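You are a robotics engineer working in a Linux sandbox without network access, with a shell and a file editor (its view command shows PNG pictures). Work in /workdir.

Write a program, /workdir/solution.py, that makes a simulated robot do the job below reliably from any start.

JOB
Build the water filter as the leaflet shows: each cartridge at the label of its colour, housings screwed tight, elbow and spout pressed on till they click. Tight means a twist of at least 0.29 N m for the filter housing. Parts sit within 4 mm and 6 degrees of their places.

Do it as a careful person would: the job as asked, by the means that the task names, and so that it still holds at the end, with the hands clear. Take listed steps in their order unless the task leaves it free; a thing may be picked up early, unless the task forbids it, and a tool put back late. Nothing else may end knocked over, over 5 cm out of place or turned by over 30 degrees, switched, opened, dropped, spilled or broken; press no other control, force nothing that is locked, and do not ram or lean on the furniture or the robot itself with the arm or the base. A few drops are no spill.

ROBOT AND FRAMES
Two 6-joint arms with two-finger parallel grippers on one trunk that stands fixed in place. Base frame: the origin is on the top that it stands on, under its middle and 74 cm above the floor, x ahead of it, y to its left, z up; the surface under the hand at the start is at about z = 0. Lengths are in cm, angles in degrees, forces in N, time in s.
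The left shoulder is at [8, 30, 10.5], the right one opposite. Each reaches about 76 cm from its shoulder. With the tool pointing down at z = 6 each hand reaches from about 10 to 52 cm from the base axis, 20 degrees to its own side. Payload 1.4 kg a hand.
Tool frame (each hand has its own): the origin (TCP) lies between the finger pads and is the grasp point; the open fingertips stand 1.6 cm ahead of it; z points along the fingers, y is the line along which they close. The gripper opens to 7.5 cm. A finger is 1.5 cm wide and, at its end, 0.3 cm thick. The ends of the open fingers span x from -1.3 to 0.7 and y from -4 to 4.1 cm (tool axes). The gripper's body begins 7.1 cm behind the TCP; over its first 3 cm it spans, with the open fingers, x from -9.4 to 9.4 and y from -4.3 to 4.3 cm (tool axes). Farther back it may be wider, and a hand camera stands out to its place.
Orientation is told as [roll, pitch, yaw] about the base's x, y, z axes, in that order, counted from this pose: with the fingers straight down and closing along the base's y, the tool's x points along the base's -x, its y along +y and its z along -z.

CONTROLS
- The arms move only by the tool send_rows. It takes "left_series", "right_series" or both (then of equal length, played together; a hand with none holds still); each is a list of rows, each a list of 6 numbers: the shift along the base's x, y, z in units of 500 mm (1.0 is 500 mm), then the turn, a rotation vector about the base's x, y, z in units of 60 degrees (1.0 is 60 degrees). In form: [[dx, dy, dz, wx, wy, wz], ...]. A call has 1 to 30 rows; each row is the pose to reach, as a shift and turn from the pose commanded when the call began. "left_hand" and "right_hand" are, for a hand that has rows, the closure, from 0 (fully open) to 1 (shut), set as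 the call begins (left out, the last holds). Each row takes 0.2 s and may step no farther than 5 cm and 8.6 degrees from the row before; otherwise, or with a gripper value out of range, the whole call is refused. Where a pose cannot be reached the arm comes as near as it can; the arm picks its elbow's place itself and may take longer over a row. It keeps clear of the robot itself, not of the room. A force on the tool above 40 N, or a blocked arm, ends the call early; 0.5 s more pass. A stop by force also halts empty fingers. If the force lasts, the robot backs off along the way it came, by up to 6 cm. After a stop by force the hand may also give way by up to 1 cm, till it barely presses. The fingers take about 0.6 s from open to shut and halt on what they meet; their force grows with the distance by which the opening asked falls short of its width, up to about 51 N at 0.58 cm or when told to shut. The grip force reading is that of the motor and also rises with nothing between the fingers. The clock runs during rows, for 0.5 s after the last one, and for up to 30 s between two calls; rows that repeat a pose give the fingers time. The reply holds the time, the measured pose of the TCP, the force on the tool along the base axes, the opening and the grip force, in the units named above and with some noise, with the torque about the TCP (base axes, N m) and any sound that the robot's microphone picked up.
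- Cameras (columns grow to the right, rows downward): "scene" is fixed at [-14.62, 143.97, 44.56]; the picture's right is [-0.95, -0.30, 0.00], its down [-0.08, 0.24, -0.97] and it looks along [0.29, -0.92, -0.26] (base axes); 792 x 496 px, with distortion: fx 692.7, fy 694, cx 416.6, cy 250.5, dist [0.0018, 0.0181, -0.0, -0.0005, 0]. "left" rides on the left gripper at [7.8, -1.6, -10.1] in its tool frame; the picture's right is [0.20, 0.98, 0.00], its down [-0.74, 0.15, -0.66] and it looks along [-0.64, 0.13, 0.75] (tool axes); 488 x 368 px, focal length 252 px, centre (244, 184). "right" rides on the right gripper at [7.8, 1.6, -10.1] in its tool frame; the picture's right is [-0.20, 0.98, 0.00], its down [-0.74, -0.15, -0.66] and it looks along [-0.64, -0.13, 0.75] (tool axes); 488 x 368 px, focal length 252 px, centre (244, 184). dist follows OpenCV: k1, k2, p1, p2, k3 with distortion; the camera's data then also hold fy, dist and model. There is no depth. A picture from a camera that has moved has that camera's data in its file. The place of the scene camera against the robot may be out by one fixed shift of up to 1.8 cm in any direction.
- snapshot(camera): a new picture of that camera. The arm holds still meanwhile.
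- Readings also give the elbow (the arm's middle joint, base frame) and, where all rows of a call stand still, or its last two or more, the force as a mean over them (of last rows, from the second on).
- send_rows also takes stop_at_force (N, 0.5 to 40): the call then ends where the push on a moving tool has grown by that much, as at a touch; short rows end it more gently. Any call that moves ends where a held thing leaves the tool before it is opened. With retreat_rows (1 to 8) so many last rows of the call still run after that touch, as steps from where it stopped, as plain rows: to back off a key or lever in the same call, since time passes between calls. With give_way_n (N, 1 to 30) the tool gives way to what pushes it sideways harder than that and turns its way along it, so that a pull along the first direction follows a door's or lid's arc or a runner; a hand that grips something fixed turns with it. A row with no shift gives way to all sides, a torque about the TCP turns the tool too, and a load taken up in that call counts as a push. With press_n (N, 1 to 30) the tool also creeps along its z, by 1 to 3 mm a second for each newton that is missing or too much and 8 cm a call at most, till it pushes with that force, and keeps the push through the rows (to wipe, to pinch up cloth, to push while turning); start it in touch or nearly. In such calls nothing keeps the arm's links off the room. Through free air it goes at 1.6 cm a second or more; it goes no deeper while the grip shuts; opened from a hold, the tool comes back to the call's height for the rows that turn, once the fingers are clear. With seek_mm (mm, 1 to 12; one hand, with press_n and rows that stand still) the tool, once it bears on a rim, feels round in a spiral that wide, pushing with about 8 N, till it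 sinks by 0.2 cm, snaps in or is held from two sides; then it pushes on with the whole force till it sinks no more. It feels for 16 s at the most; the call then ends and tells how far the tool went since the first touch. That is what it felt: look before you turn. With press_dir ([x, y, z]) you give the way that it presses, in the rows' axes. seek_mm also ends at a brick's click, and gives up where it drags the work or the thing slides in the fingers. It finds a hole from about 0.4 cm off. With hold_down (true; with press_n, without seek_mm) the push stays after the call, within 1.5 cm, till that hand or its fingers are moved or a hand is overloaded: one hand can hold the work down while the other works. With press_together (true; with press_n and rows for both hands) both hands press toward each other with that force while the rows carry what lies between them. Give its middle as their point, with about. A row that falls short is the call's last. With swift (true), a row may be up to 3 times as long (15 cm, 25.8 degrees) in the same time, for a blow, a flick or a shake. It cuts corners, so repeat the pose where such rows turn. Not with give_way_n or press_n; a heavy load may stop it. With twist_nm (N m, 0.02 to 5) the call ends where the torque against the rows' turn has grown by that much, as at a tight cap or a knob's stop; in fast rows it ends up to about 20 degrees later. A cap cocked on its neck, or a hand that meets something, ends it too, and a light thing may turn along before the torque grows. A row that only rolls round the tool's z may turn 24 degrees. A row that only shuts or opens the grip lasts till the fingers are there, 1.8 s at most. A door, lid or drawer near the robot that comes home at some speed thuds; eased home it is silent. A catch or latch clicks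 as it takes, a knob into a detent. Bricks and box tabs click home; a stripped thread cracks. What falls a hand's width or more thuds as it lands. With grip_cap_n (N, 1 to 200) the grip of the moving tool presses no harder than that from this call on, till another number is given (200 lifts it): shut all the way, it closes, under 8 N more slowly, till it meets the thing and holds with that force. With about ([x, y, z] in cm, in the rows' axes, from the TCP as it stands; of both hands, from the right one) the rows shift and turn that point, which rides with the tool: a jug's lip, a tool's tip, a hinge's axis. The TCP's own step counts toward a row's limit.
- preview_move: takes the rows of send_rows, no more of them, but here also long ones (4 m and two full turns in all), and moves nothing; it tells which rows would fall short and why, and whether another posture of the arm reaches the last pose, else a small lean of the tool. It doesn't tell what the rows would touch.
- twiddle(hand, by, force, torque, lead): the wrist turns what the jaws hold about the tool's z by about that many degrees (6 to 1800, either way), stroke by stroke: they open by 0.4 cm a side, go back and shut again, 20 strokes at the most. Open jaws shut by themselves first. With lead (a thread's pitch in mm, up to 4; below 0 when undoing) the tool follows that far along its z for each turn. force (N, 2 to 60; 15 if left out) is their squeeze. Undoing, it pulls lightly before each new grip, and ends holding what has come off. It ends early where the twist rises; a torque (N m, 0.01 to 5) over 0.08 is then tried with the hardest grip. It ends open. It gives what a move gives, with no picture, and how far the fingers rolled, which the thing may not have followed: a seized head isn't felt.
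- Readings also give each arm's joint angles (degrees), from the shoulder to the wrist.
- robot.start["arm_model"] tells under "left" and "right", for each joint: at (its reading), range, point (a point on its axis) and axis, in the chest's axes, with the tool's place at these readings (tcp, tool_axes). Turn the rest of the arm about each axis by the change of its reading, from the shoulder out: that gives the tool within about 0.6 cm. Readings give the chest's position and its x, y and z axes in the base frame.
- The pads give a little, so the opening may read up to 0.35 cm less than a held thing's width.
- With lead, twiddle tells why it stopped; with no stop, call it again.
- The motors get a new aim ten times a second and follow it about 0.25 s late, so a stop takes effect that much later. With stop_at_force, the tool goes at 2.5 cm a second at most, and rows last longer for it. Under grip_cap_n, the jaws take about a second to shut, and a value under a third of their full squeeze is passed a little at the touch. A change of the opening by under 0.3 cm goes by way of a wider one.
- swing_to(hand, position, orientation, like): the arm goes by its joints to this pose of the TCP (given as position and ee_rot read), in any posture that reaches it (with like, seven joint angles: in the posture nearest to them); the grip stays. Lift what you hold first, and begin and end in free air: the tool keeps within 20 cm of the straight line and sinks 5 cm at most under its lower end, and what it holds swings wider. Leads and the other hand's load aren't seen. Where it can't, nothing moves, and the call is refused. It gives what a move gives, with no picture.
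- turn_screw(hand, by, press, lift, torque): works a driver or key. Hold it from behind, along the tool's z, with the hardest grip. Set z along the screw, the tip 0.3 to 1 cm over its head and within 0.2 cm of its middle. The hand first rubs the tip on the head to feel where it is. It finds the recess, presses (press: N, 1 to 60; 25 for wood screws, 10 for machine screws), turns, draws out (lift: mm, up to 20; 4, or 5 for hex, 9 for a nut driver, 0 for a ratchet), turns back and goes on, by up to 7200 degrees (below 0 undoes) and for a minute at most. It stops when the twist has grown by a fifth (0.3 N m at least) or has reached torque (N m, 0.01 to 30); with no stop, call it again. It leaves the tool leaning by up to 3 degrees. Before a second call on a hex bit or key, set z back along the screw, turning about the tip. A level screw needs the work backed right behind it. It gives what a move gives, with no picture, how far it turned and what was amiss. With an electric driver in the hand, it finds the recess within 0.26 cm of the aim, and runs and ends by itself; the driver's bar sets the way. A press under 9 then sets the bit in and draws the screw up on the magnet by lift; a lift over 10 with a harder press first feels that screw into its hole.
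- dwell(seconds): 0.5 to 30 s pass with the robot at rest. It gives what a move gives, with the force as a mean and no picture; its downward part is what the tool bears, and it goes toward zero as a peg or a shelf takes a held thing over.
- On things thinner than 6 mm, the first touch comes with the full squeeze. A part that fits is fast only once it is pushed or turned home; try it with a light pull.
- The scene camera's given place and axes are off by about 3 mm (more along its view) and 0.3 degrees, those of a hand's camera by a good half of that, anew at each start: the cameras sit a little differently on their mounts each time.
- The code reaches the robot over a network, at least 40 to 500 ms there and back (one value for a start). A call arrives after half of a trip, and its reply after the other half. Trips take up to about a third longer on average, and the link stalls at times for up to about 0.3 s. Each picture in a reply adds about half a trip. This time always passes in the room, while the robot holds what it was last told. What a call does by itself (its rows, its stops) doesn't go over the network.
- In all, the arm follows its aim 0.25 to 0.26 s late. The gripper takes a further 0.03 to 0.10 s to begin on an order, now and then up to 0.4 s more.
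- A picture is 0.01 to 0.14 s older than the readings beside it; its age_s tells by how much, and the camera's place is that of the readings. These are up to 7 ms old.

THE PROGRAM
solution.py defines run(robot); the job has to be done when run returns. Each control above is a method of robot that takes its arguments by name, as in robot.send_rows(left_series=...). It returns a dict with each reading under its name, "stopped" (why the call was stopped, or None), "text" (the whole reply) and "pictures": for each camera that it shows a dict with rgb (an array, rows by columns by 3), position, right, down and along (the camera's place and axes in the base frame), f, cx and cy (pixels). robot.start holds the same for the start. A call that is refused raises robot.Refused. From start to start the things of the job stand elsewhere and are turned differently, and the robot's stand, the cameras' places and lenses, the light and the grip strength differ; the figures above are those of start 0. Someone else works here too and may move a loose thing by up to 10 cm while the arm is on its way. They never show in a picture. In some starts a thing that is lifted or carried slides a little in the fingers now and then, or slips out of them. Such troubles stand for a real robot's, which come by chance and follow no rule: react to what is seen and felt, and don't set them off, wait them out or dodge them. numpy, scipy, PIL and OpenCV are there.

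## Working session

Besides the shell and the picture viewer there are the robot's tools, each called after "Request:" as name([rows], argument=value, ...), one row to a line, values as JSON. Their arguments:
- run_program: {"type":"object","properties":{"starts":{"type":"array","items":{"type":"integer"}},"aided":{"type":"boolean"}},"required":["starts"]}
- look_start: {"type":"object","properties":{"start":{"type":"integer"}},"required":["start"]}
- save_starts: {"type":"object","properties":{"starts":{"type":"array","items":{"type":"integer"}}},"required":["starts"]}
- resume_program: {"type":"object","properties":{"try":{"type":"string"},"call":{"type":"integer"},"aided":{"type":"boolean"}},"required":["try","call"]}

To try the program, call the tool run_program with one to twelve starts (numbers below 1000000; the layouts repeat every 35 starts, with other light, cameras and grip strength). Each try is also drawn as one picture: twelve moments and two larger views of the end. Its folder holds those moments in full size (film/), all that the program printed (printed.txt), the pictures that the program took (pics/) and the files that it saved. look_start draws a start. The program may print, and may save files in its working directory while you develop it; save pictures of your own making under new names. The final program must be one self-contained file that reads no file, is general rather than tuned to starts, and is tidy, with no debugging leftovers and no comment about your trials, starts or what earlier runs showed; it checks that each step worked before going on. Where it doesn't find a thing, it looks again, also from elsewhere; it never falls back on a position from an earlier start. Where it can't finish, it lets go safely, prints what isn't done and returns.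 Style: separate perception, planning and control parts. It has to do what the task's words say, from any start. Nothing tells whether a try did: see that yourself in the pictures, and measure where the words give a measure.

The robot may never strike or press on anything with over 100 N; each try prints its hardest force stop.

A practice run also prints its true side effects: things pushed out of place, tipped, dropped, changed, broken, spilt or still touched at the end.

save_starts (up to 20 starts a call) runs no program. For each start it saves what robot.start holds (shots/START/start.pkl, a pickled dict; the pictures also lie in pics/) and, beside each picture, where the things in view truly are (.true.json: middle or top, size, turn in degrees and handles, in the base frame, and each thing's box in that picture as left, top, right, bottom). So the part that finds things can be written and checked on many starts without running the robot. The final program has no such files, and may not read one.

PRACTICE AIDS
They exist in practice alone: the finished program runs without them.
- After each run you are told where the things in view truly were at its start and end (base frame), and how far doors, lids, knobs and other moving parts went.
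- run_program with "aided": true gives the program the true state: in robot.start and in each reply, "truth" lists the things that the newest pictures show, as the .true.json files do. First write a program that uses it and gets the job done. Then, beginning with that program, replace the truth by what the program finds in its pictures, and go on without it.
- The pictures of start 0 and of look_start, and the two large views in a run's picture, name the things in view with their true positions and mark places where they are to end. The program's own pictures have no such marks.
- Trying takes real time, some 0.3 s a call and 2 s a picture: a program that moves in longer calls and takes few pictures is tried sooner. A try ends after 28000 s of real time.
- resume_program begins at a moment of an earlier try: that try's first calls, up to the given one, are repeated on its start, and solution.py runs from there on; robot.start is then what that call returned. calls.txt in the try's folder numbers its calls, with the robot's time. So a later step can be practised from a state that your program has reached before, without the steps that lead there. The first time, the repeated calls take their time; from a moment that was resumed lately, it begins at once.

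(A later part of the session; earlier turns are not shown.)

```bash
cd /workdir; cat src/h_plan.py
```

```text
from g2_find import *
# ======================================================================================
# Planning
# ======================================================================================

PARKED = np.array([0.0, -45.0, 110.0, 80.0, 0.0, 0.0])
LIFT = 2.5  # a part is raised and lowered straight by so much
HOVER = 2.0  # and brought to so far above where it begins to slide on


@dataclass(eq=False)
class Grasp:
    pose: np.ndarray  # of the tool, in the part's frame
    width: float
    cost: float
    exact: bool = True  # fit to mount the part, not only to put it elsewhere
    drop: float = 0.0  # fingertips that reach below the part have to let it go so far above its seat
    standoff: float = 5.0  # the fingers come in along their own direction from so far away

    @property
    def opening(self):
        return min(self.width + 1.6, FULL_OPENING - 0.1)


def pinch(height, tilt, pad, azimuth=0.0, aside=(0.0, 0.0)):
    """The tool pose that puts a point between the pads (tool x, z) on the part's axis, the tool leaning by 'tilt'."""
    return shift([*aside, height]) @ turn(Z, azimuth) @ turn(Y, -tilt) @ DOWN @ shift([-pad[0], 0, -pad[1]])


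def tip_grasps(width, middle, lowest, tilts, cost=0.0):
    """Grasps of a flat part at height 'middle', in which the fingertips reach down to 'lowest'."""
    grasps = []
    for tilt in tilts:
        beyond = (middle - lowest - 0.3 * np.sin(np.radians(abs(tilt)))) / np.cos(np.radians(tilt))
        pad = (0.35 * np.sign(tilt), 1.6 - beyond)
        grasps.append(Grasp(pinch(middle, tilt, pad), width, cost + abs(tilt) / 15, drop=max(0.0, 0.1 - lowest)))
    return grasps


def barrel_grasps(kind, easy_tilt):
    """Grasps of a tall round part: near its top end and, to stand it up, from the side."""
    top, width = kind.height - 1.55, 2 * kind.radius
    grasps = [Grasp(pinch(top, tilt, (-0.3, 0.2)), width, tilt / easy_tilt) for tilt in (0, 12, 24, 35, 45)]
    return grasps + [Grasp(pinch(height, tilt, (0, 0.6)), width, 4, exact=False)
                     for height, tilt in grid((top, kind.height * 0.62), (-105, -90, -75, -60, -45, 45, 60, 75, 90))]


def elbow_grasps():
    across = [Grasp(pinch(2.1, tilt, (0, 0.6), azimuth), 1.9, abs(tilt) / 30)
              for tilt, azimuth in grid((-30, -20, -10, 0, 15, 30, 40), (0, 180))]
    return across + [Grasp(pinch(2.35, tilt, (0, 0.6), azimuth, (-0.68, 0)), 3.3, 3, exact=False)
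                     for tilt, azimuth in grid((0, 15, 30, 45, 60), (-90, 90))]


def spout_grasps():
    neck = [Grasp(pinch(10.2, tilt, (-0.2, 0.2), azimuth, (0, -0.2)), 0.8, abs(tilt) / 30)
            for tilt, azimuth in grid((-45, -30, -15, 0, 15, 30, 45), (-90, 90))]
    return neck + [Grasp(pinch(5.0, 58, (0, 0.7), azimuth), 0.8, 4, exact=False) for azimuth in range(-180, 1, 20)]


RING_TILTS = (0, 10, 20, 30, 40)
GRASPS = {SEAL: tip_grasps(5.8, 0.25, -0.4, RING_TILTS) + tip_grasps(5.8, 0.25, 0.02, RING_TILTS, 8),
          WASHER: tip_grasps(2.8, 0.22, -0.4, RING_TILTS) + tip_grasps(2.8, 0.22, 0.02, RING_TILTS, 8),
          CAP: tip_grasps(4.6, 0.9, 0.25, range(0, 46, 9)), HOUSING: barrel_grasps(HOUSING, 25),
          ELBOW: elbow_grasps(), SPOUT: spout_grasps(), **{kind: barrel_grasps(kind, 15) for kind in CARTRIDGES}}


@dataclass
class Holds:
    """For each arm and grasp: the cost of holding a thing at some place, and the best of its like poses there."""
    costs: np.ndarray
    poses: np.ndarray


@dataclass
class Move:
    """An arm, its grasp, and a thing's pose where it is taken and where it is left: in a step's seat, or loose."""
    thing: Thing
    arm: Arm
    grasp: Grasp
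    source: np.ndarray
    target: np.ndarray
    cost: float
    step: Step = None


def joint_distance(a, b):
    return norm((a - b) * [1, 1, 0.8, 0.5, 0.5, 0.4])


def cheapest(moves):
    return min((move for move in moves if move and np.isfinite(move.cost)), key=lambda move: move.cost, default=None)


def alike(kind, pose):
    """The poses in which a part would look and serve the same."""
    if not kind.round:
        return pose[None]
    poses = pose @ turn(Z, np.arange(0, 360, 15) + heading(pose[2]))
    if kind in CARTRIDGES and lying(pose):
        poses = np.vstack([poses, poses @ about(Z * kind.height / 2, turn(X, 180))])
    return poses


def ways(tools, standoff, rise):
    """For each tool pose: itself, and the poses on its way in and on its way up."""
    return np.stack([tools, tools @ shift(-Z * standoff / 2), tools @ shift(-Z * standoff),
                     shift(Z * rise / 2) @ tools, shift(Z * rise) @ tools], -3)


class Planner:
    def __init__(self, world):
        self.world = world
        self.rng = np.random.default_rng(0)

    # ---- What is clear and in reach ----

    def obstacles(self, arm, ignore=(), alone=False):
        """All that an arm must keep off; 'alone' counts on the other arm to be parked."""
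        solids = self.world.furniture()
        for thing in self.world.things:
            if thing not in ignore and thing.host is not arm:
                solids += thing.solids()
        for other in self.world.arms:
            if other is not arm:
                joints = PARKED if alone else other.joints
                solids += other.solids(joints) + [block([-9.4, -6, -9], [1, 6, 1.6]).moved(other.tool(joints))]
        return solids

    def hand_balls(self, arm, opening):
        """The gripper and what it holds."""
        load = self.world.load(arm)
        clouds = [solid.moved(load.seat).cloud()[::3] for solid in load.kind.solids] if load else []
        return np.vstack([gripper_balls(opening)] + [np.insert(cloud, 3, 0.2, 1) for cloud in clouds])

    @staticmethod
    def gaps(arm, joints, hand, solids, far=3.0):
        """For each posture and each ball of the arm: its distance from the nearest solid, up to 'far'."""
        centres, radii = arm.balls(joints, hand)
        points, sizes = centres.reshape(-1, 3), np.tile(radii, len(joints))
        low, high = (points.T - sizes - far).copy(), (points.T + sizes + far).copy()
        lowest, highest = low.min(1), high.max(1)
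        gaps = np.full(len(points), far)
        for solid in solids:
            least, most = solid.bounds()
            if np.all((lowest < most) & (highest > least)):
                near = np.flatnonzero(((low < most[:, None]) & (high > least[:, None])).all(0))
                gaps[near] = np.minimum(gaps[near], solid.distance(points[near]) - sizes[near])
        return gaps.reshape(len(joints), len(radii)), radii

    def room(self, arm, joints, hand, solids):
        """How far each posture keeps from all solids; minus infinity if it is out of reach."""
        return np.where(arm.slack(joints) > -3, self.gaps(arm, joints, hand, solids)[0].min(1), -np.inf)

    def posture_costs(self, arm, tools, hand, solids):
        """The cost of each series of tool poses (series x poses); infinite if one is out of reach or not clear."""
        costs = np.full(len(tools), np.inf)
        able = np.flatnonzero(arm.slack(arm.reach(tools[:, 0])) > 0)
        if len(able):
            joints = arm.reach(tools[able])
            fine = (arm.slack(joints).min(1) > 0) & (self.gaps(arm, joints[:, 0], hand, solids, 0.1)[0].min(1) > 0)
            able, joints = able[fine], joints[fine]
        if len(able):
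            gaps, radii = self.gaps(arm, joints.reshape(-1, 6), hand, solids)
            gaps = gaps.reshape(len(able), -1, len(radii)).min(1)
            tight = np.clip(1 - gaps / (0.3 + 0.5 * radii), 0, 1)[:, radii > 0.5].max(1)
            elbow, lean, roll = joints[:, 0, [2, 4, 5]].T
            stretch = np.maximum(0, 60 - elbow) / 20 + (roll / 110) ** 2 + (lean / 60) ** 2
            strain = np.maximum(0, 1 - arm.slack(joints).min(1) / 3)
            costs[able] = np.where(gaps.min(1) > 0, 3 * tight + stretch + strain, np.inf)
        return costs

    def holds(self, thing, pose, ignore=(), rise=LIFT, leaving=True):
        grasps, poses = GRASPS[thing.kind], alike(thing.kind, pose)
        tools = np.array([ways(shift(Z * grasp.drop * leaving) @ poses @ grasp.pose, grasp.standoff, rise)
                          for grasp in grasps])
        slant = np.abs(tools[:, :, 0, 2, 1])
        costs = np.full((len(self.world.arms), *slant.shape), np.inf)
        for arm, own in zip(self.world.arms, costs):
            solids = self.obstacles(arm, (thing, *ignore), alone=True)
            for width, opening in {(grasp.width, grasp.opening) for grasp in grasps}:
                chosen = np.array([[grasp.width == width] for grasp in grasps]) & (slant < 0.55)
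                shut = width if leaving else width * thing.kind.squeezed
                if chosen.any():
                    hand = np.vstack([gripper_balls(opening), gripper_balls(shut)])
                    own[chosen] = self.posture_costs(arm, tools[chosen], hand, solids) + 4 * slant[chosen]
        return Holds(costs.min(2), poses[costs.argmin(2)])

    # ---- Which thing goes where next, and by which grasp ----

    def link(self, thing, source, target, step=None):
        """The best move between two holds."""
        grasps = GRASPS[thing.kind]
        costs = source.costs + target.costs + [grasp.cost if grasp.exact or not step else np.inf for grasp in grasps]
        a, g = np.unravel_index(costs.argmin(), costs.shape)
        return Move(thing, self.world.arms[a], grasps[g], source.poses[a, g], target.poses[a, g], costs[a, g], step)

    def at_source(self, thing, ignore=()):
        return self.holds(thing, thing.pose, ignore, leaving=False)

    def at_seat(self, thing, step, ignore=()):
        return self.holds(thing, self.world.manifold.pose @ step.seat, ignore, step.entry + HOVER)

    def next_move(self, steps):
        """A move that brings one of these steps nearer: straight to the seat, by a detour, or by making room."""
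        pairs = [(thing, step) for step in steps for thing in self.world.loose(step.kind)]
        stray = next((thing for thing, _ in pairs if self.world.over_manifold(thing.middle)), None)
        if stray:
            pairs = [pair for pair in pairs if pair[0] is stray]
            steps = sorted(steps, key=lambda step: norm(place_of(self.world.manifold.pose @ step.seat) - stray.middle))
        sources = {thing: self.at_source(thing) for thing in dict(pairs)}
        for step in steps:
            things = [thing for thing in sources if thing.kind is step.kind]
            seat = things and self.at_seat(things[0], step)
            move = cheapest(self.link(thing, sources[thing], seat, step) for thing in things)
            if move:
                return move
        for plan, (thing, step) in itertools.product((self.detour, self.clearing), pairs):
            move = plan(thing, step)
            if move:
                return move
        return None

    def free_spots(self, thing, radius, count, keep_off=()):
        """Places on even ground, clear of other things and in easy reach, where a thing can be put down."""
        world = self.world
        points = np.vstack([thing.middle * [1, 1, 0], grid(np.arange(14, 52, 2), np.arange(-64, 65, 2), [0])])
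        ground = world.floor(points[:, None] + lathe([(radius + 1, 0), (radius / 2, 0)]))
        points[:, 2] = ground[:, 0]
        solids = [solid for other in world.things if other is not thing for solid in other.solids()]
        room = np.min([solid.distance(points + 2 * Z) for solid in (*solids, *world.fixtures(), *keep_off)], 0) - radius
        ranges = np.sort([norm((points - arm.base)[:, :2]) for arm in world.arms], 0)
        costs = np.maximum(9 - room, 0) + np.abs(ranges[0] - 30) / 4 + ranges[1] / 15 + norm(points - thing.middle) / 20
        costs[(room < 2.5) | (np.ptp(ground, axis=1) > 0)] = np.inf
        spots = []
        while len(spots) < count and np.isfinite(costs.min()):
            spots.append(points[costs.argmin()])
            costs[norm(points - spots[-1]) < 9] = np.inf
        return spots

    def stops(self, thing, keep_off=()):
        """Batches of poses in which a thing could be put down on its way, the simplest first."""
        kind = thing.kind
        for spot in self.free_spots(thing, kind.radius, 8, keep_off):
            yield shift(spot) @ turn(Z, [0] if kind.round else np.arange(0, 360, 30))
        if lying(thing.pose):
            laid = shift(-thing.middle * [1, 1, 0] - Z * self.world.floor(thing.middle)) @ thing.pose
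            for spot in self.free_spots(thing, kind.height / 2, 4, keep_off):
                yield shift(spot) @ turn(Z, np.arange(0, 180 if kind in CARTRIDGES else 360, 30)) @ laid

    def detour(self, thing, step, ignore=()):
        """The first move of the best way to a seat on which the thing may be put down and taken anew."""
        nodes = [self.at_source(thing, ignore), self.at_seat(thing, step, ignore)]
        if any(np.isinf(node.costs).all() for node in nodes):
            return None
        for count, poses in enumerate(self.stops(thing)):
            nodes += [self.holds(thing, pose) for pose in poses]
            links = [[self.link(thing, a, b, step if b is nodes[1] else None) for b in nodes] for a in nodes]
            costs = np.array([[link.cost + 3 for link in row] for row in links])
            following = dijkstra(costs.T, indices=1, return_predecessors=True)[1][0]
            if following > 0 and count > 1:
                return links[0][following]
        return None

    def clearing(self, thing, step):
        """A move that takes another loose thing out of the way of this one."""
        others = sorted((other for other in self.world.loose() if other is not thing),
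                        key=lambda other: norm(other.middle - thing.middle) - other.kind.height)
        for ignore in [[other] for other in others[:3]] + [others]:
            wish = self.detour(thing, step, ignore)
            if not wish:
                continue
            tools = ways(np.array([wish.source, wish.target]) @ wish.grasp.pose, wish.grasp.standoff, LIFT)
            joints, hand = wish.arm.reach(tools.reshape(-1, 4, 4)), gripper_balls(wish.grasp.opening)
            needed = [post(4, 0, 20).moved(shift(point * [1, 1, 0]))
                      for point in carry(tools[:, 0], [[0, 0, 0], [8, 0, -14], [-5, 0, -18]]).reshape(-1, 3)]
            for other in ignore:
                if self.room(wish.arm, joints, hand, other.solids()).min() < 0:
                    source = self.at_source(other)
                    move = cheapest(self.link(other, source, self.holds(other, pose))
                                    for poses in self.stops(other, needed) for pose in poses)
                    if move:
                        return move
        return None

    def strokes(self, housing):
        """An arm, a grasp, the first and last angle of a long clockwise stroke round a housing, and one to come in at."""
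        angles = np.arange(720, 0, -10.0)
        best = (np.inf,)
        for arm, grasp in itertools.product(self.world.arms, GRASPS[HOUSING]):
            if not grasp.exact:
                continue
            solids = self.obstacles(arm, [housing], alone=True)
            tools = housing.pose @ turn(Z, angles[:36]) @ grasp.pose
            heights = shift([0 * Z, 0.5 * Z, -Z]) @ tools[:, None]
            costs = self.posture_costs(arm, heights, gripper_balls(grasp.width + 1.2), solids)
            doors = self.posture_costs(arm, tools[:, None] @ shift([-2 * Z, -4 * Z]), gripper_balls(7), solids)
            for length in range(3, 18):
                spans = np.lib.stride_tricks.sliding_window_view(np.tile([costs, doors], 2), length + 1, 1)
                means = spans[0].mean(1) + spans[1].min(1)
                first = means.argmin()
                cost = means[first] + grasp.cost + 50 / length
                if cost < best[0]:
                    best = (cost, arm, grasp, *angles[[first, first + length, first + spans[1, first].argmin()]])
        if np.isinf(best[0]):
            raise Setback("no hand can turn the housing")
        return best[1:]

    # ---- Ways through free air ----

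    def lead_in(self, arm, tool, grasp):
        """The posture farthest back along the fingers from which the hand can come straight in."""
        joints = arm.reach(tool @ shift(-Z * np.linspace(grasp.standoff, 12, 8)[:, None]))
        joints = arm.within(joints[:max(1, leading(arm.slack(joints) > -3))])
        rooms = self.room(arm, joints, gripper_balls(grasp.opening), self.obstacles(arm))
        return joints[max(0, leading(rooms >= min(rooms[0] - 0.1, 1.5)) - 1)]

    def route(self, arm, goal, opening):
        """Postures that lead the arm to a goal: up, across and down. A load is carried no higher than it has to be."""
        solids, hand = self.obstacles(arm), self.hand_balls(arm, opening)

        def room(joints):
            return self.room(arm, joints, hand, solids)

        def raised(joints, height):
            tool = arm.tool(joints)
            rise = min(height - carry(tool, hand[:, :3])[:, 2].min(), norm(place_of(arm.pose - arm.tool(goal))[:2]))
            if rise < 1:
                return joints[None]
            way = arm.reach(shift(np.linspace(0, rise, 9)[:, None] * Z) @ tool)
            way[1:, 3] = arm.within(way[1:], -1)[:, 3]
            rooms = room(way)
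            return way[:max(1, leading(rooms >= min(rooms[0] - 0.1, 1.5)))]

        tries = [(9.5, 2.5, 0), (13, 2.5, 0)] if self.world.load(arm) else []
        for height, margin, count in tries + [(17, 2.5, 60), (17, 1.5, 120), (17, 0.6, 250)]:
            up, down = raised(arm.joints, height), raised(goal, height)[::-1]
            across = self.connect(arm, up[-1], down[0], room, margin, count)
            if across is not None:
                return np.vstack([up, across, down])
        raise Setback("no clear way for the arm")

    def connect(self, arm, start, goal, room, margin, count):
        """The shortest chain of random postures from start to goal that keeps a margin, or None."""
        ends = np.array([start, goal])
        end_rooms, end_places = room(ends), place_of(arm.tool(ends))

        def free(joints):
            away = norm(place_of(arm.tool(joints))[:, None] - end_places)
            return room(joints) >= np.minimum(margin, (end_rooms - 0.3 + 0.06 * margin * away).min(1))

        if free(polyline(ends, 3.0)).all():
            return ends
        if not count:
            return None
        nodes = start + self.rng.uniform(-0.2, 1.2, (count, 1)).clip(0, 1) * (goal - start)
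        nodes += self.rng.uniform(0.15, 1, (count, 1)) * self.rng.normal([0, -25, 5, 0, 0, 0], 20, (count, 6))
        nodes = arm.within(nodes.clip(Arm.LOW, Arm.HIGH))
        nodes = np.vstack([ends, nodes[free(nodes)]])
        lengths = joint_distance(nodes[:, None], nodes) + 3
        checked = set()
        while len(checked) < 2 * count:
            previous = dijkstra(lengths, indices=1, return_predecessors=True)[1]
            if previous[0] < 0:
                break
            chain = [0]
            while chain[-1] != 1:
                chain.append(previous[chain[-1]])
            for edge in set(itertools.pairwise(chain)) - checked:
                checked.add(edge)
                if not free(polyline(nodes[list(edge)], 3.0)).all():
                    lengths[edge] = lengths[edge[::-1]] = np.inf
                    break
            else:
                return nodes[chain]
        return None

    # ---- Where to look from ----

    @staticmethod
    def visibility(view, joints, points, hidden=None):
        """How well the camera of a hand's view would show each point from each posture, from 0 to 1."""
        cameras = view.arm.tool(joints) @ view.arm.mount
        as_now = carry(view.pose @ inverse(cameras), points)
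        return view.shows(view.project(as_now), hidden) * np.clip((62 - norm(as_now - view.eye)) / 30, 0, 1)

    def vantage(self, view, tool):
        """The posture nearest to a tool pose from which the manifold shows past the fingers and their load."""
        arm, manifold = view.arm, self.world.manifold
        changes = grid(range(-15, 16, 3), range(-15, 16, 3), (-8, -4, 0, 3, 6), (0, 15, 30))
        joints = arm.reach(shift(changes[:, :3]) @ tool @ turn(Y, changes[:, 3]))
        able = (arm.slack(joints) > 0) | ~changes.any(1)
        changes, joints = changes[able], joints[able]
        points = carry(manifold.pose, grid(np.linspace(-16, 16, 17), (-5, -2, 2, 5), [0]))
        share = self.visibility(view, joints, points, self.world.hidden_by_load(view)).mean(1)
        hand, solids = self.hand_balls(arm, arm.opening), self.obstacles(arm)
        return next(joints[i] for i in np.argsort(norm(changes * [1, 1, 1, 0.4]) + 80 * np.maximum(0, 0.35 - share))
                    if not changes[i].any() or self.room(arm, joints[[i]], hand, solids)[0] > 2)

    def lookouts(self, views, count, focus=None, earlier=()):
        """For the arm of each view, postures that add most to earlier views of the table, or of a focus on it."""
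        points = carry(self.world.board.pose, grid(np.arange(-36, 34, 4), np.arange(-52, 59, 4), [2.5]))
        points = points[np.min([solid.distance(points) for solid in self.world.fixtures()], 0) > 1]
        if focus is None:
            wanted = 1 / (1 + self.world.board.solids()[0].distance(points) / 10)
        else:
            wanted = np.exp(-(norm((points - focus)[:, :2]) / 14) ** 2)
        for view in earlier:
            wanted *= 1 - 0.6 * self.visibility(view, view.joints, points)
        postures = np.array([[yaw, shoulder, elbow, 84, lean, roll]
                             for yaw, lean, roll in grid(range(-84, 85, 14), (-20, 0, 20), range(-110, 111, 55))
                             for shoulder, elbow in ((-42, 120), (-25, 100), (-5, 85), (15, 62), (27, 50))])
        postures[:, 0] += self.rng.uniform(-5, 5)
        choices, chosen = {}, {view.arm: [] for view in views}
        for view in views:
            solids = self.obstacles(view.arm, alone=True)
            clear = view.arm.within(postures)
            clear = clear[self.room(view.arm, clear, gripper_balls(0), solids) > 2.5]
            choices[view.arm] = clear, self.visibility(view, clear, points) * self.rng.uniform(0.9, 1, (len(clear), 1))
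        for _, (arm, (clear, quality)) in itertools.product(range(count), choices.items()):
            novelty = np.min([joint_distance(clear, other) / 50 for other in chosen[arm]] + [np.ones(len(clear))], 0)
            best = np.argmax(quality @ wanted * novelty)
            chosen[arm].append(clear[best])
            wanted *= 1 - 0.6 * quality[best]
        return {arm: min(itertools.permutations(stops),
                         key=lambda order: joint_distance(np.array(order), [arm.joints, *order[:-1]]).sum())
                for arm, stops in chosen.items()}
```

```bash
cd /workdir; cat src/g_track.py src/g2_find.py
```

```text
from f_detect import *
# ======================================================================================
# Perception 5: following known things from picture to picture
# ======================================================================================


def convincing(fit, kind):
    enough = 10 if kind is not MANIFOLD else 25 if fit.support > 0.8 else 60
    return fit.support > 0.5 * kind.clarity and fit.count > enough


def refit(world, view, thing, pose, stiffness, candidates):
    """Fit a thing near a pose; if that fits badly, also from the best-looking of some other poses."""
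    def better(new, old):
        return new if new.count > 1.1 * old.count and new.support > old.support + 0.06 else old

    contours = thing.kind.held_contours(thing.host.opening) if isinstance(thing.host, Arm) else thing.kind.contours
    hidden = world.hidden(view, thing)
    fit = fit_body([view], contours, pose, stiffness, [hidden])
    fit = better(fit_body([view], contours, pose, stiffness, [hidden], reaches=(14, 10, 7, 4, 3, 2)), fit)
    if fit.traces and fit.support < 0.7 * thing.kind.clarity and len(candidates):
        for i in np.argsort(-rank_poses(view, contours, pose, candidates, hidden))[:3]:
            other = fit_body([view], contours, candidates[i], stiffness, [hidden])
            if other.support > fit.support + 0.12:
                fit = better(other, fit)
    return fit


def around(pose, distance, count=15):
    steps = np.linspace(-distance, distance, count)
    return shift(grid(steps, steps, [0])) @ pose


def sight(world, view, thing):
    """Look for a resting thing near its known place. If it is seen, its pose becomes the one that this view tells."""
    mark = thing.host
    view.refresh()
    doubt = mark.covariance + inverse(leash(thing.kind, mark.pose, [0.25, 0.25, 0.12, 0.3, 0.3, 0.5]))
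    fit = refit(world, view, thing, mark.pose, inverse(doubt), around(mark.pose, 1.5))
    if not convincing(fit, thing.kind):
        return None
    step = step_of(inverse(mark.pose) @ fit.pose)
    if step @ inverse(doubt) @ step > 5:
        mark = world.landmark(thing.kind, fit.pose)
    in_camera = inverse(view.pose) @ fit.pose
    world.atlas.note(mark, view, fit)
    world.atlas.adjust()
    view.refresh()
    thing.rest_on(mark, view.pose @ in_camera)
    return fit


def sight_assembly(world, view):
    """Look for the manifold or, where it doesn't show, for the parts that stand on it. Tells whether it was seen."""
    manifold = world.manifold
    if sight(world, view, manifold):
        return True
    weight, pull = np.eye(3) / 0.2 ** 2, np.zeros(3)
    for thing in world.things:
        if thing.host is manifold and thing.middle[2] > manifold.middle[2] + 2:
            fit = refit(world, view, thing, thing.pose, leash(thing.kind, thing.pose, [0.3, 0.3, 0.2, 1, 1, 1]), [])
            if convincing(fit, thing.kind):
                axes = fit.pose[:3, :3]
                own = inverse(axes @ inverse(fit.information[:3, :3] + np.eye(3)) @ axes.T + np.eye(3) * 0.06 ** 2)
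                weight, pull = weight + own, pull + own @ place_of(fit.pose - thing.pose)
    manifold.rest_on(manifold.host, shift(np.linalg.solve(weight, pull)) @ manifold.pose)
    return pull.any()


def sight_held(world, view, thing):
    """Find how a thing sits in the fingers."""
    across = unit(np.cross(Y, axis_of(thing.seat)))
    grip = frame(across, np.cross(axis_of(thing.seat), across), axis_of(thing.seat), [0, 0, 0])
    stiffness = leash(thing.kind, inverse(grip) @ thing.seat, [0.3, 0.25, 0.08, 1.0, 2.0, 3.0])
    view.refresh()
    view = copy.copy(view)
    view.blocked = view.cover(view.arm.gripper(before_load=True), 2)
    slides = nudge(grid(np.linspace(-1, 1, 9), [0], np.linspace(-0.5, 1.5, 9), [0], np.linspace(-24, 24, 13), [0]))
    fit = refit(world, view, thing, thing.pose, stiffness, view.arm.pose @ slides @ thing.seat)
    if not convincing(fit, thing.kind):
        return None
    thing.rest_on(view.arm, fit.pose)
    return fit


def sits_in(world, pose, step):
    """Whether a part at this pose is in the step's seat."""
    off = inverse(world.manifold.pose @ step.seat) @ pose
    askew = angle_between(axis_of(off), Z) if step.kind.round else norm(turn_of(off))
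    return norm(off[:2, 3]) < 0.5 and -1.2 < off[2, 3] < 0.4 and askew < 6 and (step.clicked or step.kind.round)


def ways_to_catch(step):
    """The poses, counted from its seat, in which a part may hang on what it should slide over: level, or cocked."""
    round_about = turn(Z, np.arange(0, 360, 45))
    cocked = shift(Z * (step.entry - step.kind.radius * 0.27)) @ turn(Y, 18)
    return np.vstack([[shift(Z * step.entry)], round_about @ cocked @ inverse(round_about)])


def inspect(world, view, thing, step):
    """See whether a part sits in its seat. It then rests on the manifold; if not, it is loose, or lost."""
    step.part = None
    if thing.host is not world.manifold:
        thing.host, thing.seat = world.manifold, step.seat.copy()
    sight_assembly(world, view)
    expected, stiffness = thing.pose, leash(thing.kind, thing.pose, [0.15, 0.15, 0.2, 2, 2, 4])
    fit = refit(world, view, thing, expected, stiffness, [])
    if fit.support < 0.75 * thing.kind.clarity:
        hidden = [world.hidden(view, thing) * (thing.kind is not SEAL)]
        for pose in expected @ ways_to_catch(step):
            other = fit_body([view], thing.kind.contours, pose, stiffness / 4, hidden)
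            if other.support > max(fit.support + 0.1, 0.7 * thing.kind.clarity) and other.count > fit.count:
                fit = other
    if not convincing(fit, thing.kind):
        world.lose(thing)
    elif sits_in(world, fit.pose, step):
        step.part = thing
    else:
        thing.rest_on(world.landmark(thing.kind, fit.pose), fit.pose)


def chart(world, views, things):
    """Add what the views show of these resting things to the atlas."""
    marks = [thing.host for thing in things]
    earlier = [sighting for sighting in world.atlas.sightings
               if sighting.landmark not in marks or all(sighting.joints is not view.joints for view in views)]
    for reaches in ((6, 4, 3), (3, 2)):
        world.atlas.sightings = list(earlier)
        for view, thing in itertools.product(views, things):
            mark = thing.host
            if norm(thing.middle - view.eye) > 55 or view.depth(thing.middle) < 5:
                continue
            if thing.kind is not MANIFOLD and not view.shows(view.project(thing.middle)):
                continue
            doubt = mark.covariance + inverse(leash(thing.kind, mark.pose, [0.3, 0.3, 0.2, 0.5, 0.5, 0.5]))
            fit = fit_body([view], thing.kind.contours, mark.pose, inverse(doubt), [world.hidden(view, thing)],
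                           reaches=reaches)
            if convincing(fit, thing.kind):
                world.atlas.note(mark, view, fit)
        world.atlas.adjust((8, 4, 2, 2))
        for view in views:
            view.refresh()
    for thing in things:
        thing.seat = np.eye(4)
from g_track import *
# ======================================================================================
# Perception 6: finding things anywhere on the table
# ======================================================================================


def ramp(values, start, end):
    return np.clip((values - start) / (end - start), 0, 1)


def colour_maps(world, view):
    """How much each pixel looks like each colour, judged against the board under the same light."""
    logs = np.log(view.rgb + 10)
    ground = view.project(carry(world.board.pose, grid(range(-30, 31, 2), range(-56, 57, 2), [0])))
    light = logs.mean(2)
    light -= np.median(np.append(pick(light, ground[view.shows(ground)]), np.median(light)))
    red, _, blue = np.moveaxis(logs - logs[..., 1:2] - world.casts[view.arm], 2, 0)
    grey = ramp(np.maximum(np.abs(red), np.abs(blue + 0.01)), 0.16, 0.08)
    return {"white": ramp(light, 0.12, 0.3) * grey, "black": ramp(light, -0.35, -0.7) * grey,
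            "cream": ramp(light, 0.0, 0.25) * ramp(blue, -0.27, -0.2),
            "orange": ramp(blue, -0.5, -0.7), "green": ramp(red, -0.15, -0.35) * ramp(blue, -0.1, -0.25),
            "red": ramp(red + blue, 0.15, 0.4), "blue": np.sqrt(ramp(blue - red, 0.04, 0.4)),
            "shiny": ramp(cv2.morphologyEx(light, cv2.MORPH_GRADIENT, np.ones((3, 3))), 0.06, 0.2) * grey}


MARKINGS = {  # points of each thing that show a colour
    MANIFOLD: {"white": grid(np.linspace(-15, 15, 8), (-2, 4), [0]), "orange": grid((6, 8.4, 10.8), [-4], [0]),
               "black": grid((-2.5, 0, 2.5), [-4], [0])},
    HOUSING: {"blue": lathe([(2.6, 0.7), (2.6, 9.8)], count=10)},
    **{kind: {kind.name.split()[0]: lathe([(1.2, 1.8), (1.2, 4), (1.2, 6.2)], count=6)} for kind in CARTRIDGES},
    CAP: {"green": circle(1.8, 1.0, count=10)}, WASHER: {"red": circle(1.0, 0.25, count=8)},
    SEAL: {"black": circle(2.65, 0.25, count=16)}, SPOUT: {"shiny": lathe([(1.6, 0.4), (0.9, 3.1)], count=8)},
    ELBOW: {"white": grid((0, -1.2), [0], [2.35])}}


def stances(kind):
    """The ways in which a thing may rest on even ground with its middle over the origin: standing, and lying."""
    if kind is MANIFOLD:
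        return [shift(Z * MANIFOLD_DEPTH) @ turn(Z, np.arange(0, 360, 5))]
    if kind in (SEAL, WASHER):
        return [shift([0 * Z, (REST_TOP - BOARD_TOP) * Z])]
    laid = turn(Z, np.arange(0, 180, 15)) @ shift(Z * kind.radius) @ turn(Y, 90) @ shift(-Z * kind.height / 2)
    return [turn(Z, np.arange(0, 360, 10) if kind is ELBOW else [0])] + [laid] * kind.may_lie


def falls(kind):
    """The ways in which a part may come to rest after a fall, with its markings over the origin."""
    poses = turn(Z, np.arange(0, 360, 30))[:, None] @ turn(Y, [20, 40, 65, 90] + [115] * (kind is HOUSING))
    poses = np.vstack([*poses, turn(Y, [0, 180] if kind in (CAP, HOUSING) else [0])])
    if not kind.round:
        poses = np.vstack(turn(Z, np.arange(0, 360, 15))[:, None] @ turn(X if kind is ELBOW else Y, [0, -95, 95]))
    shape = [solid.cloud() for solid in kind.solids] + [circle(kind.radius, 0)]
    offsets = carry(poses, np.vstack(list(MARKINGS[kind].values()))).mean(1)
    offsets[:, 2] = carry(poses, np.vstack(shape))[..., 2].min(1)
    return shift(-offsets) @ poses


class Space:
    """The space over the table as small cubes, and the colours that some views show in them."""
    SIZE = 0.5

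    def __init__(self, world, views):
        self.world, self.views = world, views
        self.maps = [{name: np.uint8(255 * image) for name, image in colour_maps(world, view).items()} for view in views]
        x, y, _ = place_of(world.board.pose)
        self.ground = np.stack(np.meshgrid(np.arange(-4, x + 38, self.SIZE), np.arange(y - 60, y + 62, self.SIZE), 0.0,
                                           indexing="ij"), -1)[:, :, 0]
        self.ground[..., 2] = np.minimum(world.floor(self.ground), BOARD_TOP)
        self.free = np.min([solid.distance(self.ground + 2 * Z) for solid in world.fixtures()], 0) > 0.5
        cubes = self.ground + Z * np.arange(0.25, 13, self.SIZE)[:, None, None, None]
        self.shape = cubes.shape[:-1]
        self.sight = []
        for view in views:
            pixels = view.project(cubes.reshape(-1, 3))
            seen = np.flatnonzero(view.shows(pixels) & (norm(cubes.reshape(-1, 3) - view.eye) < 65))
            columns, rows = np.round(pixels[seen]).astype(np.int32).T
            self.sight.append((seen.astype(np.int32), rows * np.int32(view.size[0]) + columns))

    def votes(self, colour, masks):
        """For each cube, the share of the views in which it has this colour."""
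        total, count = np.zeros((2, np.prod(self.shape)), np.float32)
        for maps, mask, (cubes, pixels) in zip(self.maps, masks, self.sight):
            image = np.float32(maps[colour]) / 255
            patches = cv2.dilate(image, np.ones((3, 3))) - 0.8 * cv2.blur(image, (91, 91))
            total[cubes] += (np.maximum(patches, 0) * (1 - mask)).ravel()[pixels]
            count[cubes] += (1 - mask).ravel()[pixels]
        return (total / (count + 0.7)).reshape(self.shape)

    def candidates(self, kind, count, fallen):
        """The poses at which a thing's markings find most of their colours, with that share; the best first."""
        world, ground = self.world, self.ground.copy()
        known = [world.easel] + [thing for thing in world.things if kind is not MANIFOLD]
        clouds = {thing: [solid.cloud() for solid in thing.solids()] for thing in known}
        if fallen:
            ground[world.over_manifold(ground), 2] = world.manifold.pose[2, 3]
            if kind not in (CARTRIDGES[0], ELBOW):
                clouds[world.manifold] = [carry(world.manifold.pose, label) for label in LABELS]
        masks = [view.cover(itertools.chain(*clouds.values()), 2) for view in self.views]
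        votes = {colour: self.votes(colour, masks) / len(MARKINGS[kind]) for colour in MARKINGS[kind]}
        taken = [norm((ground - thing.middle)[..., :2]) < thing.kind.radius for thing in world.loose()]
        free, found = self.free & ~np.any(taken, 0), []
        for poses in shift([0 * Z, BOSS_TOP * Z])[:, None] @ falls(kind) if fallen else stances(kind):
            merit = np.zeros((len(poses), *self.shape[1:]), np.float32)
            for colour, points in MARKINGS[kind].items():
                for own, offsets in zip(merit, np.round(carry(poses, points) / self.SIZE - 0.5 * Z).astype(int)):
                    for x, y, z in offsets:
                        own += np.roll(votes[colour][np.clip(z, 0, self.shape[0] - 1)], (-x, -y), (0, 1)) / len(points)
            best, merit = merit.argmax(0), merit.max(0) * free
            for _ in range(count):
                at = np.unravel_index(merit.argmax(), merit.shape)
                found.append((merit[at], shift(ground[at]) @ poses[best[at]]))
                merit[norm((ground - ground[at])[..., :2]) < min(kind.radius + 1.5, 5)] = 0
        return sorted((pair for pair in found if pair[0] > 0.12), key=lambda pair: -pair[0])


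def showing(views, thing):
    """The views that show a thing from near enough."""
    corners = np.vstack([solid.cloud() for solid in thing.solids()])
    return [view for view in views
            if norm(thing.middle - view.eye) < 60 and view.shows(view.project(corners)).mean() > 0.2]


def fit_all(world, views, thing, spread, reaches=(5, 3, 2)):
    """Fit a thing to all views that show it."""
    views = showing(views, thing)
    return fit_body(views, thing.kind.contours, thing.pose, leash(thing.kind, thing.pose, spread),
                    [world.hidden(view, thing) for view in views], reaches=reaches)


def standings(world, kind, pose):
    """What a thing seen at about this pose may truly be: turned round, or leaning on the board's edge."""
    middle = carry(pose, [Z * kind.height / 2])[0]
    yaws = {ELBOW: range(0, 360, 30), SPOUT: range(0, 360, 15), HOUSING: (0, 180) if lying(pose) else [0]}
    rests = [pose] if kind is MANIFOLD or lying(pose) else world.rests(kind, pose, 1.5)
    for rest, yaw in itertools.product(rests, yaws.get(kind, [0])):
        start = rest if kind is SPOUT else shift((middle - carry(rest, [Z * kind.height / 2])[0]) * [1, 1, 0]) @ rest
        yield about(middle, turn(Z, yaw)) @ start if lying(pose) else start @ turn(Z, yaw)


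def examine(world, views, kind, pose, fallen):
    """The best fit of a thing whose markings show at about this pose."""
    thing = Thing(kind, world.landmark(kind, pose))
    views = showing(views, thing)
    masks = [world.hidden(view, thing) for view in views]
    guesses = standings(world, kind, pose)
    if fallen:
        guesses = falls(kind)
        guesses = shift(place_of(pose - guesses[norm(turn_of(guesses @ inverse(pose))).argmin()])) @ guesses
    starts, fits = [], []
    for guess in guesses:
        trials = around(guess, 1.5, 11)
        merit = sum((rank_poses(view, kind.contours, guess, trials, mask) for view, mask in zip(views, masks)),
                    np.zeros(len(trials)))
        starts.append((merit.max(), trials[merit.argmax()]))
    for _, start in sorted(starts, key=lambda pair: -pair[0])[:12]:
        for reaches in ((6, 4), (3, 2)):
            mark = adrift(kind, start) if fallen else world.landmark(kind, start)
            fit = fit_body(views, kind.contours, mark.expected, mark.stiffness, masks, start, reaches)
            start = fit.pose
        fits.append(fit)
    return max(fits, key=lambda fit: fit.count * fit.support)


def find_easel(world, views):
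    """The leaflet's stand, which is behind the board."""
    easel = Thing(EASEL, world.board, shift([19, 0, 0]))
    trials = shift(grid(np.arange(-3, 3.1, 0.4), np.arange(-12, 12.1, 0.4), [0])) @ easel.pose
    merit = sum(rank_poses(view, EASEL.contours, easel.pose, trials, whole=True) for view in views)
    easel.rest_on(world.board, trials[merit.argmax()])
    fit = fit_body(views, EASEL.contours, easel.pose, tether(easel.pose, [1, 1, 0.1, 0.3, 0.3, 2]))
    easel.rest_on(world.board, fit.pose)
    return easel


def is_gone(world, views, thing):
    fit = fit_all(world, views, thing, [0.3, 0.3, 0.15, 1, 1, 2])
    return fit.support < 0.25 * thing.kind.clarity and sum(outline.weights.sum() for _, outline in fit.traces) > 40


def take_stock(world, views):
    """Check what is known against some views, and find in them what is missing."""
    world.easel = world.easel or find_easel(world, views)
    world.glimpsed_at = None
    space = Space(world, views)
    if not world.manifold or is_gone(world, views, world.manifold):
        mounted = [thing for thing in world.things if thing.host is world.manifold]
        world.things = [thing for thing in world.things if thing not in mounted and thing is not world.manifold]
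        found = discover(world, space, MANIFOLD)
        if not found:
            world.things += mounted
            return
        world.manifold = found[0]
        for thing in mounted:
            thing.host = world.manifold
        world.things += mounted
    world.things = [thing for thing in world.things if thing is world.manifold or not is_gone(world, views, thing)]
    for step in world.steps:
        if step.part and step.part not in world.things:
            step.part, step.tight, step.clicked = None, False, False
    for step in world.open_steps():
        if step.kind in world.missing() and not step.part and world.lost_at is not None:
            thing = Thing(step.kind, world.manifold, step.seat.copy())
            fit = fit_all(world, views, thing, [0.15, 0.15, 0.2, 2, 2, 4])
            if fit.support > 0.55 * step.kind.clarity and fit.count > 15 and sits_in(world, fit.pose, step):
                step.part = thing
                world.things.append(thing)
    for least in (0.3, 0.13):
        for kind in MARKINGS:
            discover(world, space, kind, least)
        chart(world, views, [world.manifold] + world.loose())
        if not world.missing():
            break
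        space = Space(world, views)


def discover(world, space, kind, least=0.13, fallen=False):
    """Add the missing things of a kind whose colours and outline, taken together, show at least so well."""
    wanted, rated = world.missing().count(kind), []
    for colouring, pose in space.candidates(kind, wanted + 3, fallen) if wanted else []:
        if sum(rating > 0.8 * colouring for rating, _ in rated) >= wanted or colouring < least:
            break
        fit = examine(world, space.views, kind, pose, fallen)
        thing = Thing(kind, world.landmark(kind, fit.pose))
        rating = colouring * (1.25 * fit.support / kind.clarity - 0.25)
        twins = [pair for pair in rated if norm(pair[1].middle - thing.middle) < 1.7 * kind.radius]
        if fit.witnesses < 2:
            if fit.witnesses and rating > least and world.glimpsed_at is None:
                world.glimpsed_at = thing.middle
        elif rating > max([least] + [other for other, _ in twins]):
            rated = [pair for pair in rated if pair not in twins] + [(rating, thing)]
    found = [thing for _, thing in sorted(rated, key=lambda pair: -pair[0])[:wanted]]
    world.things += found
    return found
```

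```bash
cd /workdir; cat hook.py build.py truthlib.py; cat lg ll par
```

```text
import pickle, time, traceback, os
np.set_printoptions(precision=2, suppress=True, linewidth=200)
LOG = open('log.txt', 'w')
def log(*a):
    print(*a, file=LOG, flush=True)

class Tap:
    def __init__(self, robot, n=0):
        self._r = robot; self.start = robot.start; self.Refused = robot.Refused; self.n = n
        self.truth = robot.start.get('truth', []); self.alltruth = list(self.truth)
        self.f = open('replies.pkl', 'wb'); pickle.dump(('start', {}, robot.start), self.f)
    def __getattr__(self, name):
        def call(**k):
            self.n += 1
            try: r = getattr(self._r, name)(**k)
            except self.Refused as e:
                log(f'#{self.n} REFUSED', name, e); pickle.dump((name, k, str(e)), self.f); raise
            rr = dict(r)
            if r.get('pictures'):
                rr['pictures'] = {c: {**p, 'rgb': cv2.imencode('.png', p['rgb'], [cv2.IMWRITE_PNG_COMPRESSION, 1])[1]} for c, p in r['pictures'].items()}
                self.truth = r.get('truth', []); self.alltruth += self.truth
            pickle.dump((name, k, rr), self.f); self.f.flush()
            if name != 'snapshot':
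                s = k.get('hand') or ('left' if 'left_series' in k else 'right')
                extra = [l for l in r['text'].split('\n') if not l.startswith(('time', 'left_', 'right_', 'chest', 'left joints', 'right joints'))]
                log(f"#{self.n} t{r['time']:.0f} {name[:4]} {s[0]} n{len(k.get(s+'_series',[]))}", {a: b for a, b in k.items() if 'series' not in a} or '',
                    r[s+'_position'], 'F', r[s+'_ft_force'], 'T', r[s+'_ft_torque'], 'w', r[s+'_width'], r[s+'_gripper_force'], ' | '.join(extra))
            else: log(f'#{self.n} snap', k['camera'])
            return r
        return call

def true_of(truth, kind, near):
    T = [t for t in truth if KINDS.get(t['name']) is kind]
    return min(T, key=lambda t: norm(np.array(t['centre']) - near)) if T else None

OVER = []
def overlay(view, fit, tag, crop=90):
    im = cv2.resize(view.rgb.clip(0, 255).astype(np.uint8), None, fx=2, fy=2, interpolation=cv2.INTER_CUBIC) if not hasattr(view, 'im') else view.im
    if fit.traces:
        v, t = fit.traces[0]; ok = (np.abs(t.gaps(v, fit.pose)) < 1) & (t.strengths > .3)
        for u, o in zip(view.project(carry(fit.pose, t.points)), ok):
            cv2.circle(im, (int(round(u[0] * 2 + .5)), int(round(u[1] * 2 + .5))), 1, (0, 255, 0) if o else (255, 0, 255), -1)
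    view.im = im
    os.makedirs('ov', exist_ok=True)
    cv2.imwrite(f'ov/{TAP.n:04d}.jpg', im[::-1, ::-1, ::-1])

_refit = refit
def refit(world, view, thing, pose, *a, **k):
    fit = _refit(world, view, thing, pose, *a, **k)
    mid = place_of(fit.pose @ shift([-.59 * (thing.kind is ELBOW), -2.05 * (thing.kind is SPOUT), .2 if thing.kind is MANIFOLD else thing.kind.height / 2]))
    t = true_of(TAP.truth, thing.kind, mid)
    log(f'   fit {thing.kind.name} sup {fit.support:.2f} n {fit.count:.0f} moved', place_of(fit.pose - pose), f'turn {norm(turn_of(fit.pose @ inverse(pose))):.1f} tilt {angle_between(axis_of(fit.pose), Z):.1f} at', mid,
        *(['err', mid - t['centre'], 'ttilt', t['tilt'], 'tyaw', t['yaw'], t.get('foot_top_z')] if t else []))
    overlay(view, fit, thing.kind.name)
    return fit

_sits = sits_in
def sits_in(world, pose, step):
    r = _sits(world, pose, step)
    log('   SITS', step.kind.name, r, step_of(inverse(world.manifold.pose @ step.seat) @ pose))
    return r
_print = print
def print(*a, **k):
    if 'file' not in k: _print('PRINT', *a, file=LOG, flush=True)
    else: _print(*a, **k)

KIND_LIST = [BOARD, EASEL, MANIFOLD, SEAL, WASHER, CAP, HOUSING, ELBOW, SPOUT, *CARTRIDGES]
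class Pk(pickle.Pickler):
    def persistent_id(self, o):
        if isinstance(o, Kind): return ('k', o.name)
        if isinstance(o, Tap): return ('c', 'TAP')
        if isinstance(o, type) and globals().get(o.__name__) is o and o.__name__ not in ('Rotation', 'Counter'): return ('c', o.__name__)
class Un(pickle.Unpickler):
    def persistent_load(self, p):
        return globals()[p[1]] if p[0] == 'c' else next(k for k in KIND_LIST if k.name == p[1])

class Dev(Builder):
    def advance(self, steps):
        log(f'=== ADVANCE {steps[0].kind.name} {len(steps)} call {TAP.n} cpu {time.process_time():.0f}')
        for v in self.parked_views: v.rgb = np.zeros(v.rgb.shape[:2] + (0,))
        Pk(open(f'state_{TAP.n}.pkl', 'wb')).dump(self)
        if STOP and STOP(self, steps): raise KeyboardInterrupt
        Builder.advance(self, steps)
    def pick(self, m):
        log(f'MOVE {m.thing.kind.name} {m.arm.side} tilt {np.degrees(np.arctan2(-m.grasp.pose[2,0],-m.grasp.pose[2,2])):.0f} cost {m.cost:.1f}', m.thing.middle, '->', place_of(m.target), m.step and m.step.place)
        return Builder.pick(self, m)
    def slide_on(self, m, tool_at, aside):
        rel = lambda: step_of(inverse(self.world.manifold.pose @ m.step.seat) @ m.thing.pose)[:3]
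        log('  rel before', rel()); r = Builder.slide_on(self, m, tool_at, aside); log('  SLIDE', m.thing.kind.name, r, rel())
        return r
    def begin(self):
        if not self.world.board: Builder.begin(self)

def true_stock(W, views):
    if not W.easel: W.easel = Thing(EASEL, W.board, shift([19, 0, 0]))
    for t in TAP.alltruth[::-1]:
        k = KINDS.get(t['name'])
        if k in W.missing():
            p = true_pose(t, place_of(W.board.pose))
            if all(norm(place_of(p - o.pose)) > 1.5 for o in W.things if o.kind is k):
                W.things.append(Thing(k, W.landmark(k, p))); log('  true', t)
                if k is MANIFOLD: W.manifold = W.things[-1]
    chart(W, views, [W.manifold] + W.loose()); W.uncharted = []; W.lost_at = None
    log('missing', [k.name for k in W.missing()])

STOP = None; STATE = None
def run(robot):
    global TAP
    TAP = Tap(robot, int(STATE.split('_')[-1][:-4]) if STATE else 0)
    B = Un(open(STATE, 'rb')).load() if STATE else Dev(TAP)
    if STATE: B.driver.read(robot.start)
    try:
        try: B.build()
        except Setback as e: print('Giving up', e)
        B.finish()
    except KeyboardInterrupt: pass
    except Exception:
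        log(traceback.format_exc()); _print(traceback.format_exc()[-300:])
    log(f'END cpu {time.process_time():.0f}')
import sys,re,glob
names=[f for f in sorted(glob.glob('src/*.py'),key=lambda f:f.replace('c_vision','c1').replace('g_track','g1'))]
mods=[f[4:-3] for f in names]
out=[]
for f in names+sys.argv[1:]:
    s=open(f).read()
    s=''.join(l for l in s.splitlines(True) if not any(l.startswith(f'from {m} import') for m in mods))
    out.append(s.strip('\n'))
open('solution.py','w').write('\n\n\n'.join(out)+'\n')
compile(open('solution.py').read(),'solution.py','exec')
KINDS={'filter manifold':MANIFOLD,'housing seal':SEAL,'cartridge washer':WASHER,'centring cap':CAP,'filter housing':HOUSING,'inlet elbow':ELBOW,'swan-neck spout':SPOUT,**{f'{c} filter cartridge':k for c,k in zip(('cream','black','orange'),CARTRIDGES)}}
def true_pose(t,board,k90=-1):
    k=KINDS[t['name']]; c=np.array(t['centre'],float); R=turn(Z,t['yaw'])
    if t['tilt']>60: R=R@turn(Z,90*k90)@turn(Y,90)
    elif t['tilt']:
        d=c-board; out=X*np.sign(d[0]) if abs(abs(d[0])-15.5)<abs(abs(d[1])-41) else Y*np.sign(d[1])
        R=turn(np.cross(Z,out),t['tilt'])@R
    return shift(c)@R@shift([.59*(k is ELBOW),2.05*(k is SPOUT),-.2 if k is MANIFOLD else -k.height/2])
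#!/bin/bash
# lg run from to : compact log
sed -n "/$2/,/${3:-NOEND}/p" runs/$1/log.txt | grep -v ' snap ' | sed "s/send //; s/'//g; s/  */ /g; s/\(hand: 0\...\)[0-9]*/\1/; s/, /,/g; s/the commanded pose is now the measured one/CM/; s/press_dir: \[0,0,-1\]//; s/ at \[[^]]*\]//" | cut -c1-${W:-200}
#!/bin/bash
# ll run a b : compact log by line numbers
sed -n "$2,$3p" runs/$1/log.txt | grep -v 'sup 0.00 n 0' | sed "s/send //; s/'//g; s/  */ /g; s/\(hand: 0\...\)[0-9]*/\1/; s/, /,/g; s/the commanded pose is now the measured one/CM/; s/ at \[[^]]*\]//; s/{stop_at_force: \([0-9]*\)}/S\1/; s/ tyaw [-0-9.]*//; s/ snap .*/s/" | ( [ -z "$T" ] && sed 's/ T \[[^]]*\]//' || cat ) | tr '\n' '~' | sed 's/s~ fit/s fit/g' | tr '~' '\n' | cut -c1-${W:-170}
#!/bin/bash
export OMP_NUM_THREADS=1 OPENBLAS_NUM_THREADS=1; (timeout 570 python $1 0 > /tmp/a.txt 2>&1 & timeout 570 python $1 1 > /tmp/b.txt 2>&1; wait); cat /tmp/a.txt /tmp/b.txt | tail -${2:-24}
```

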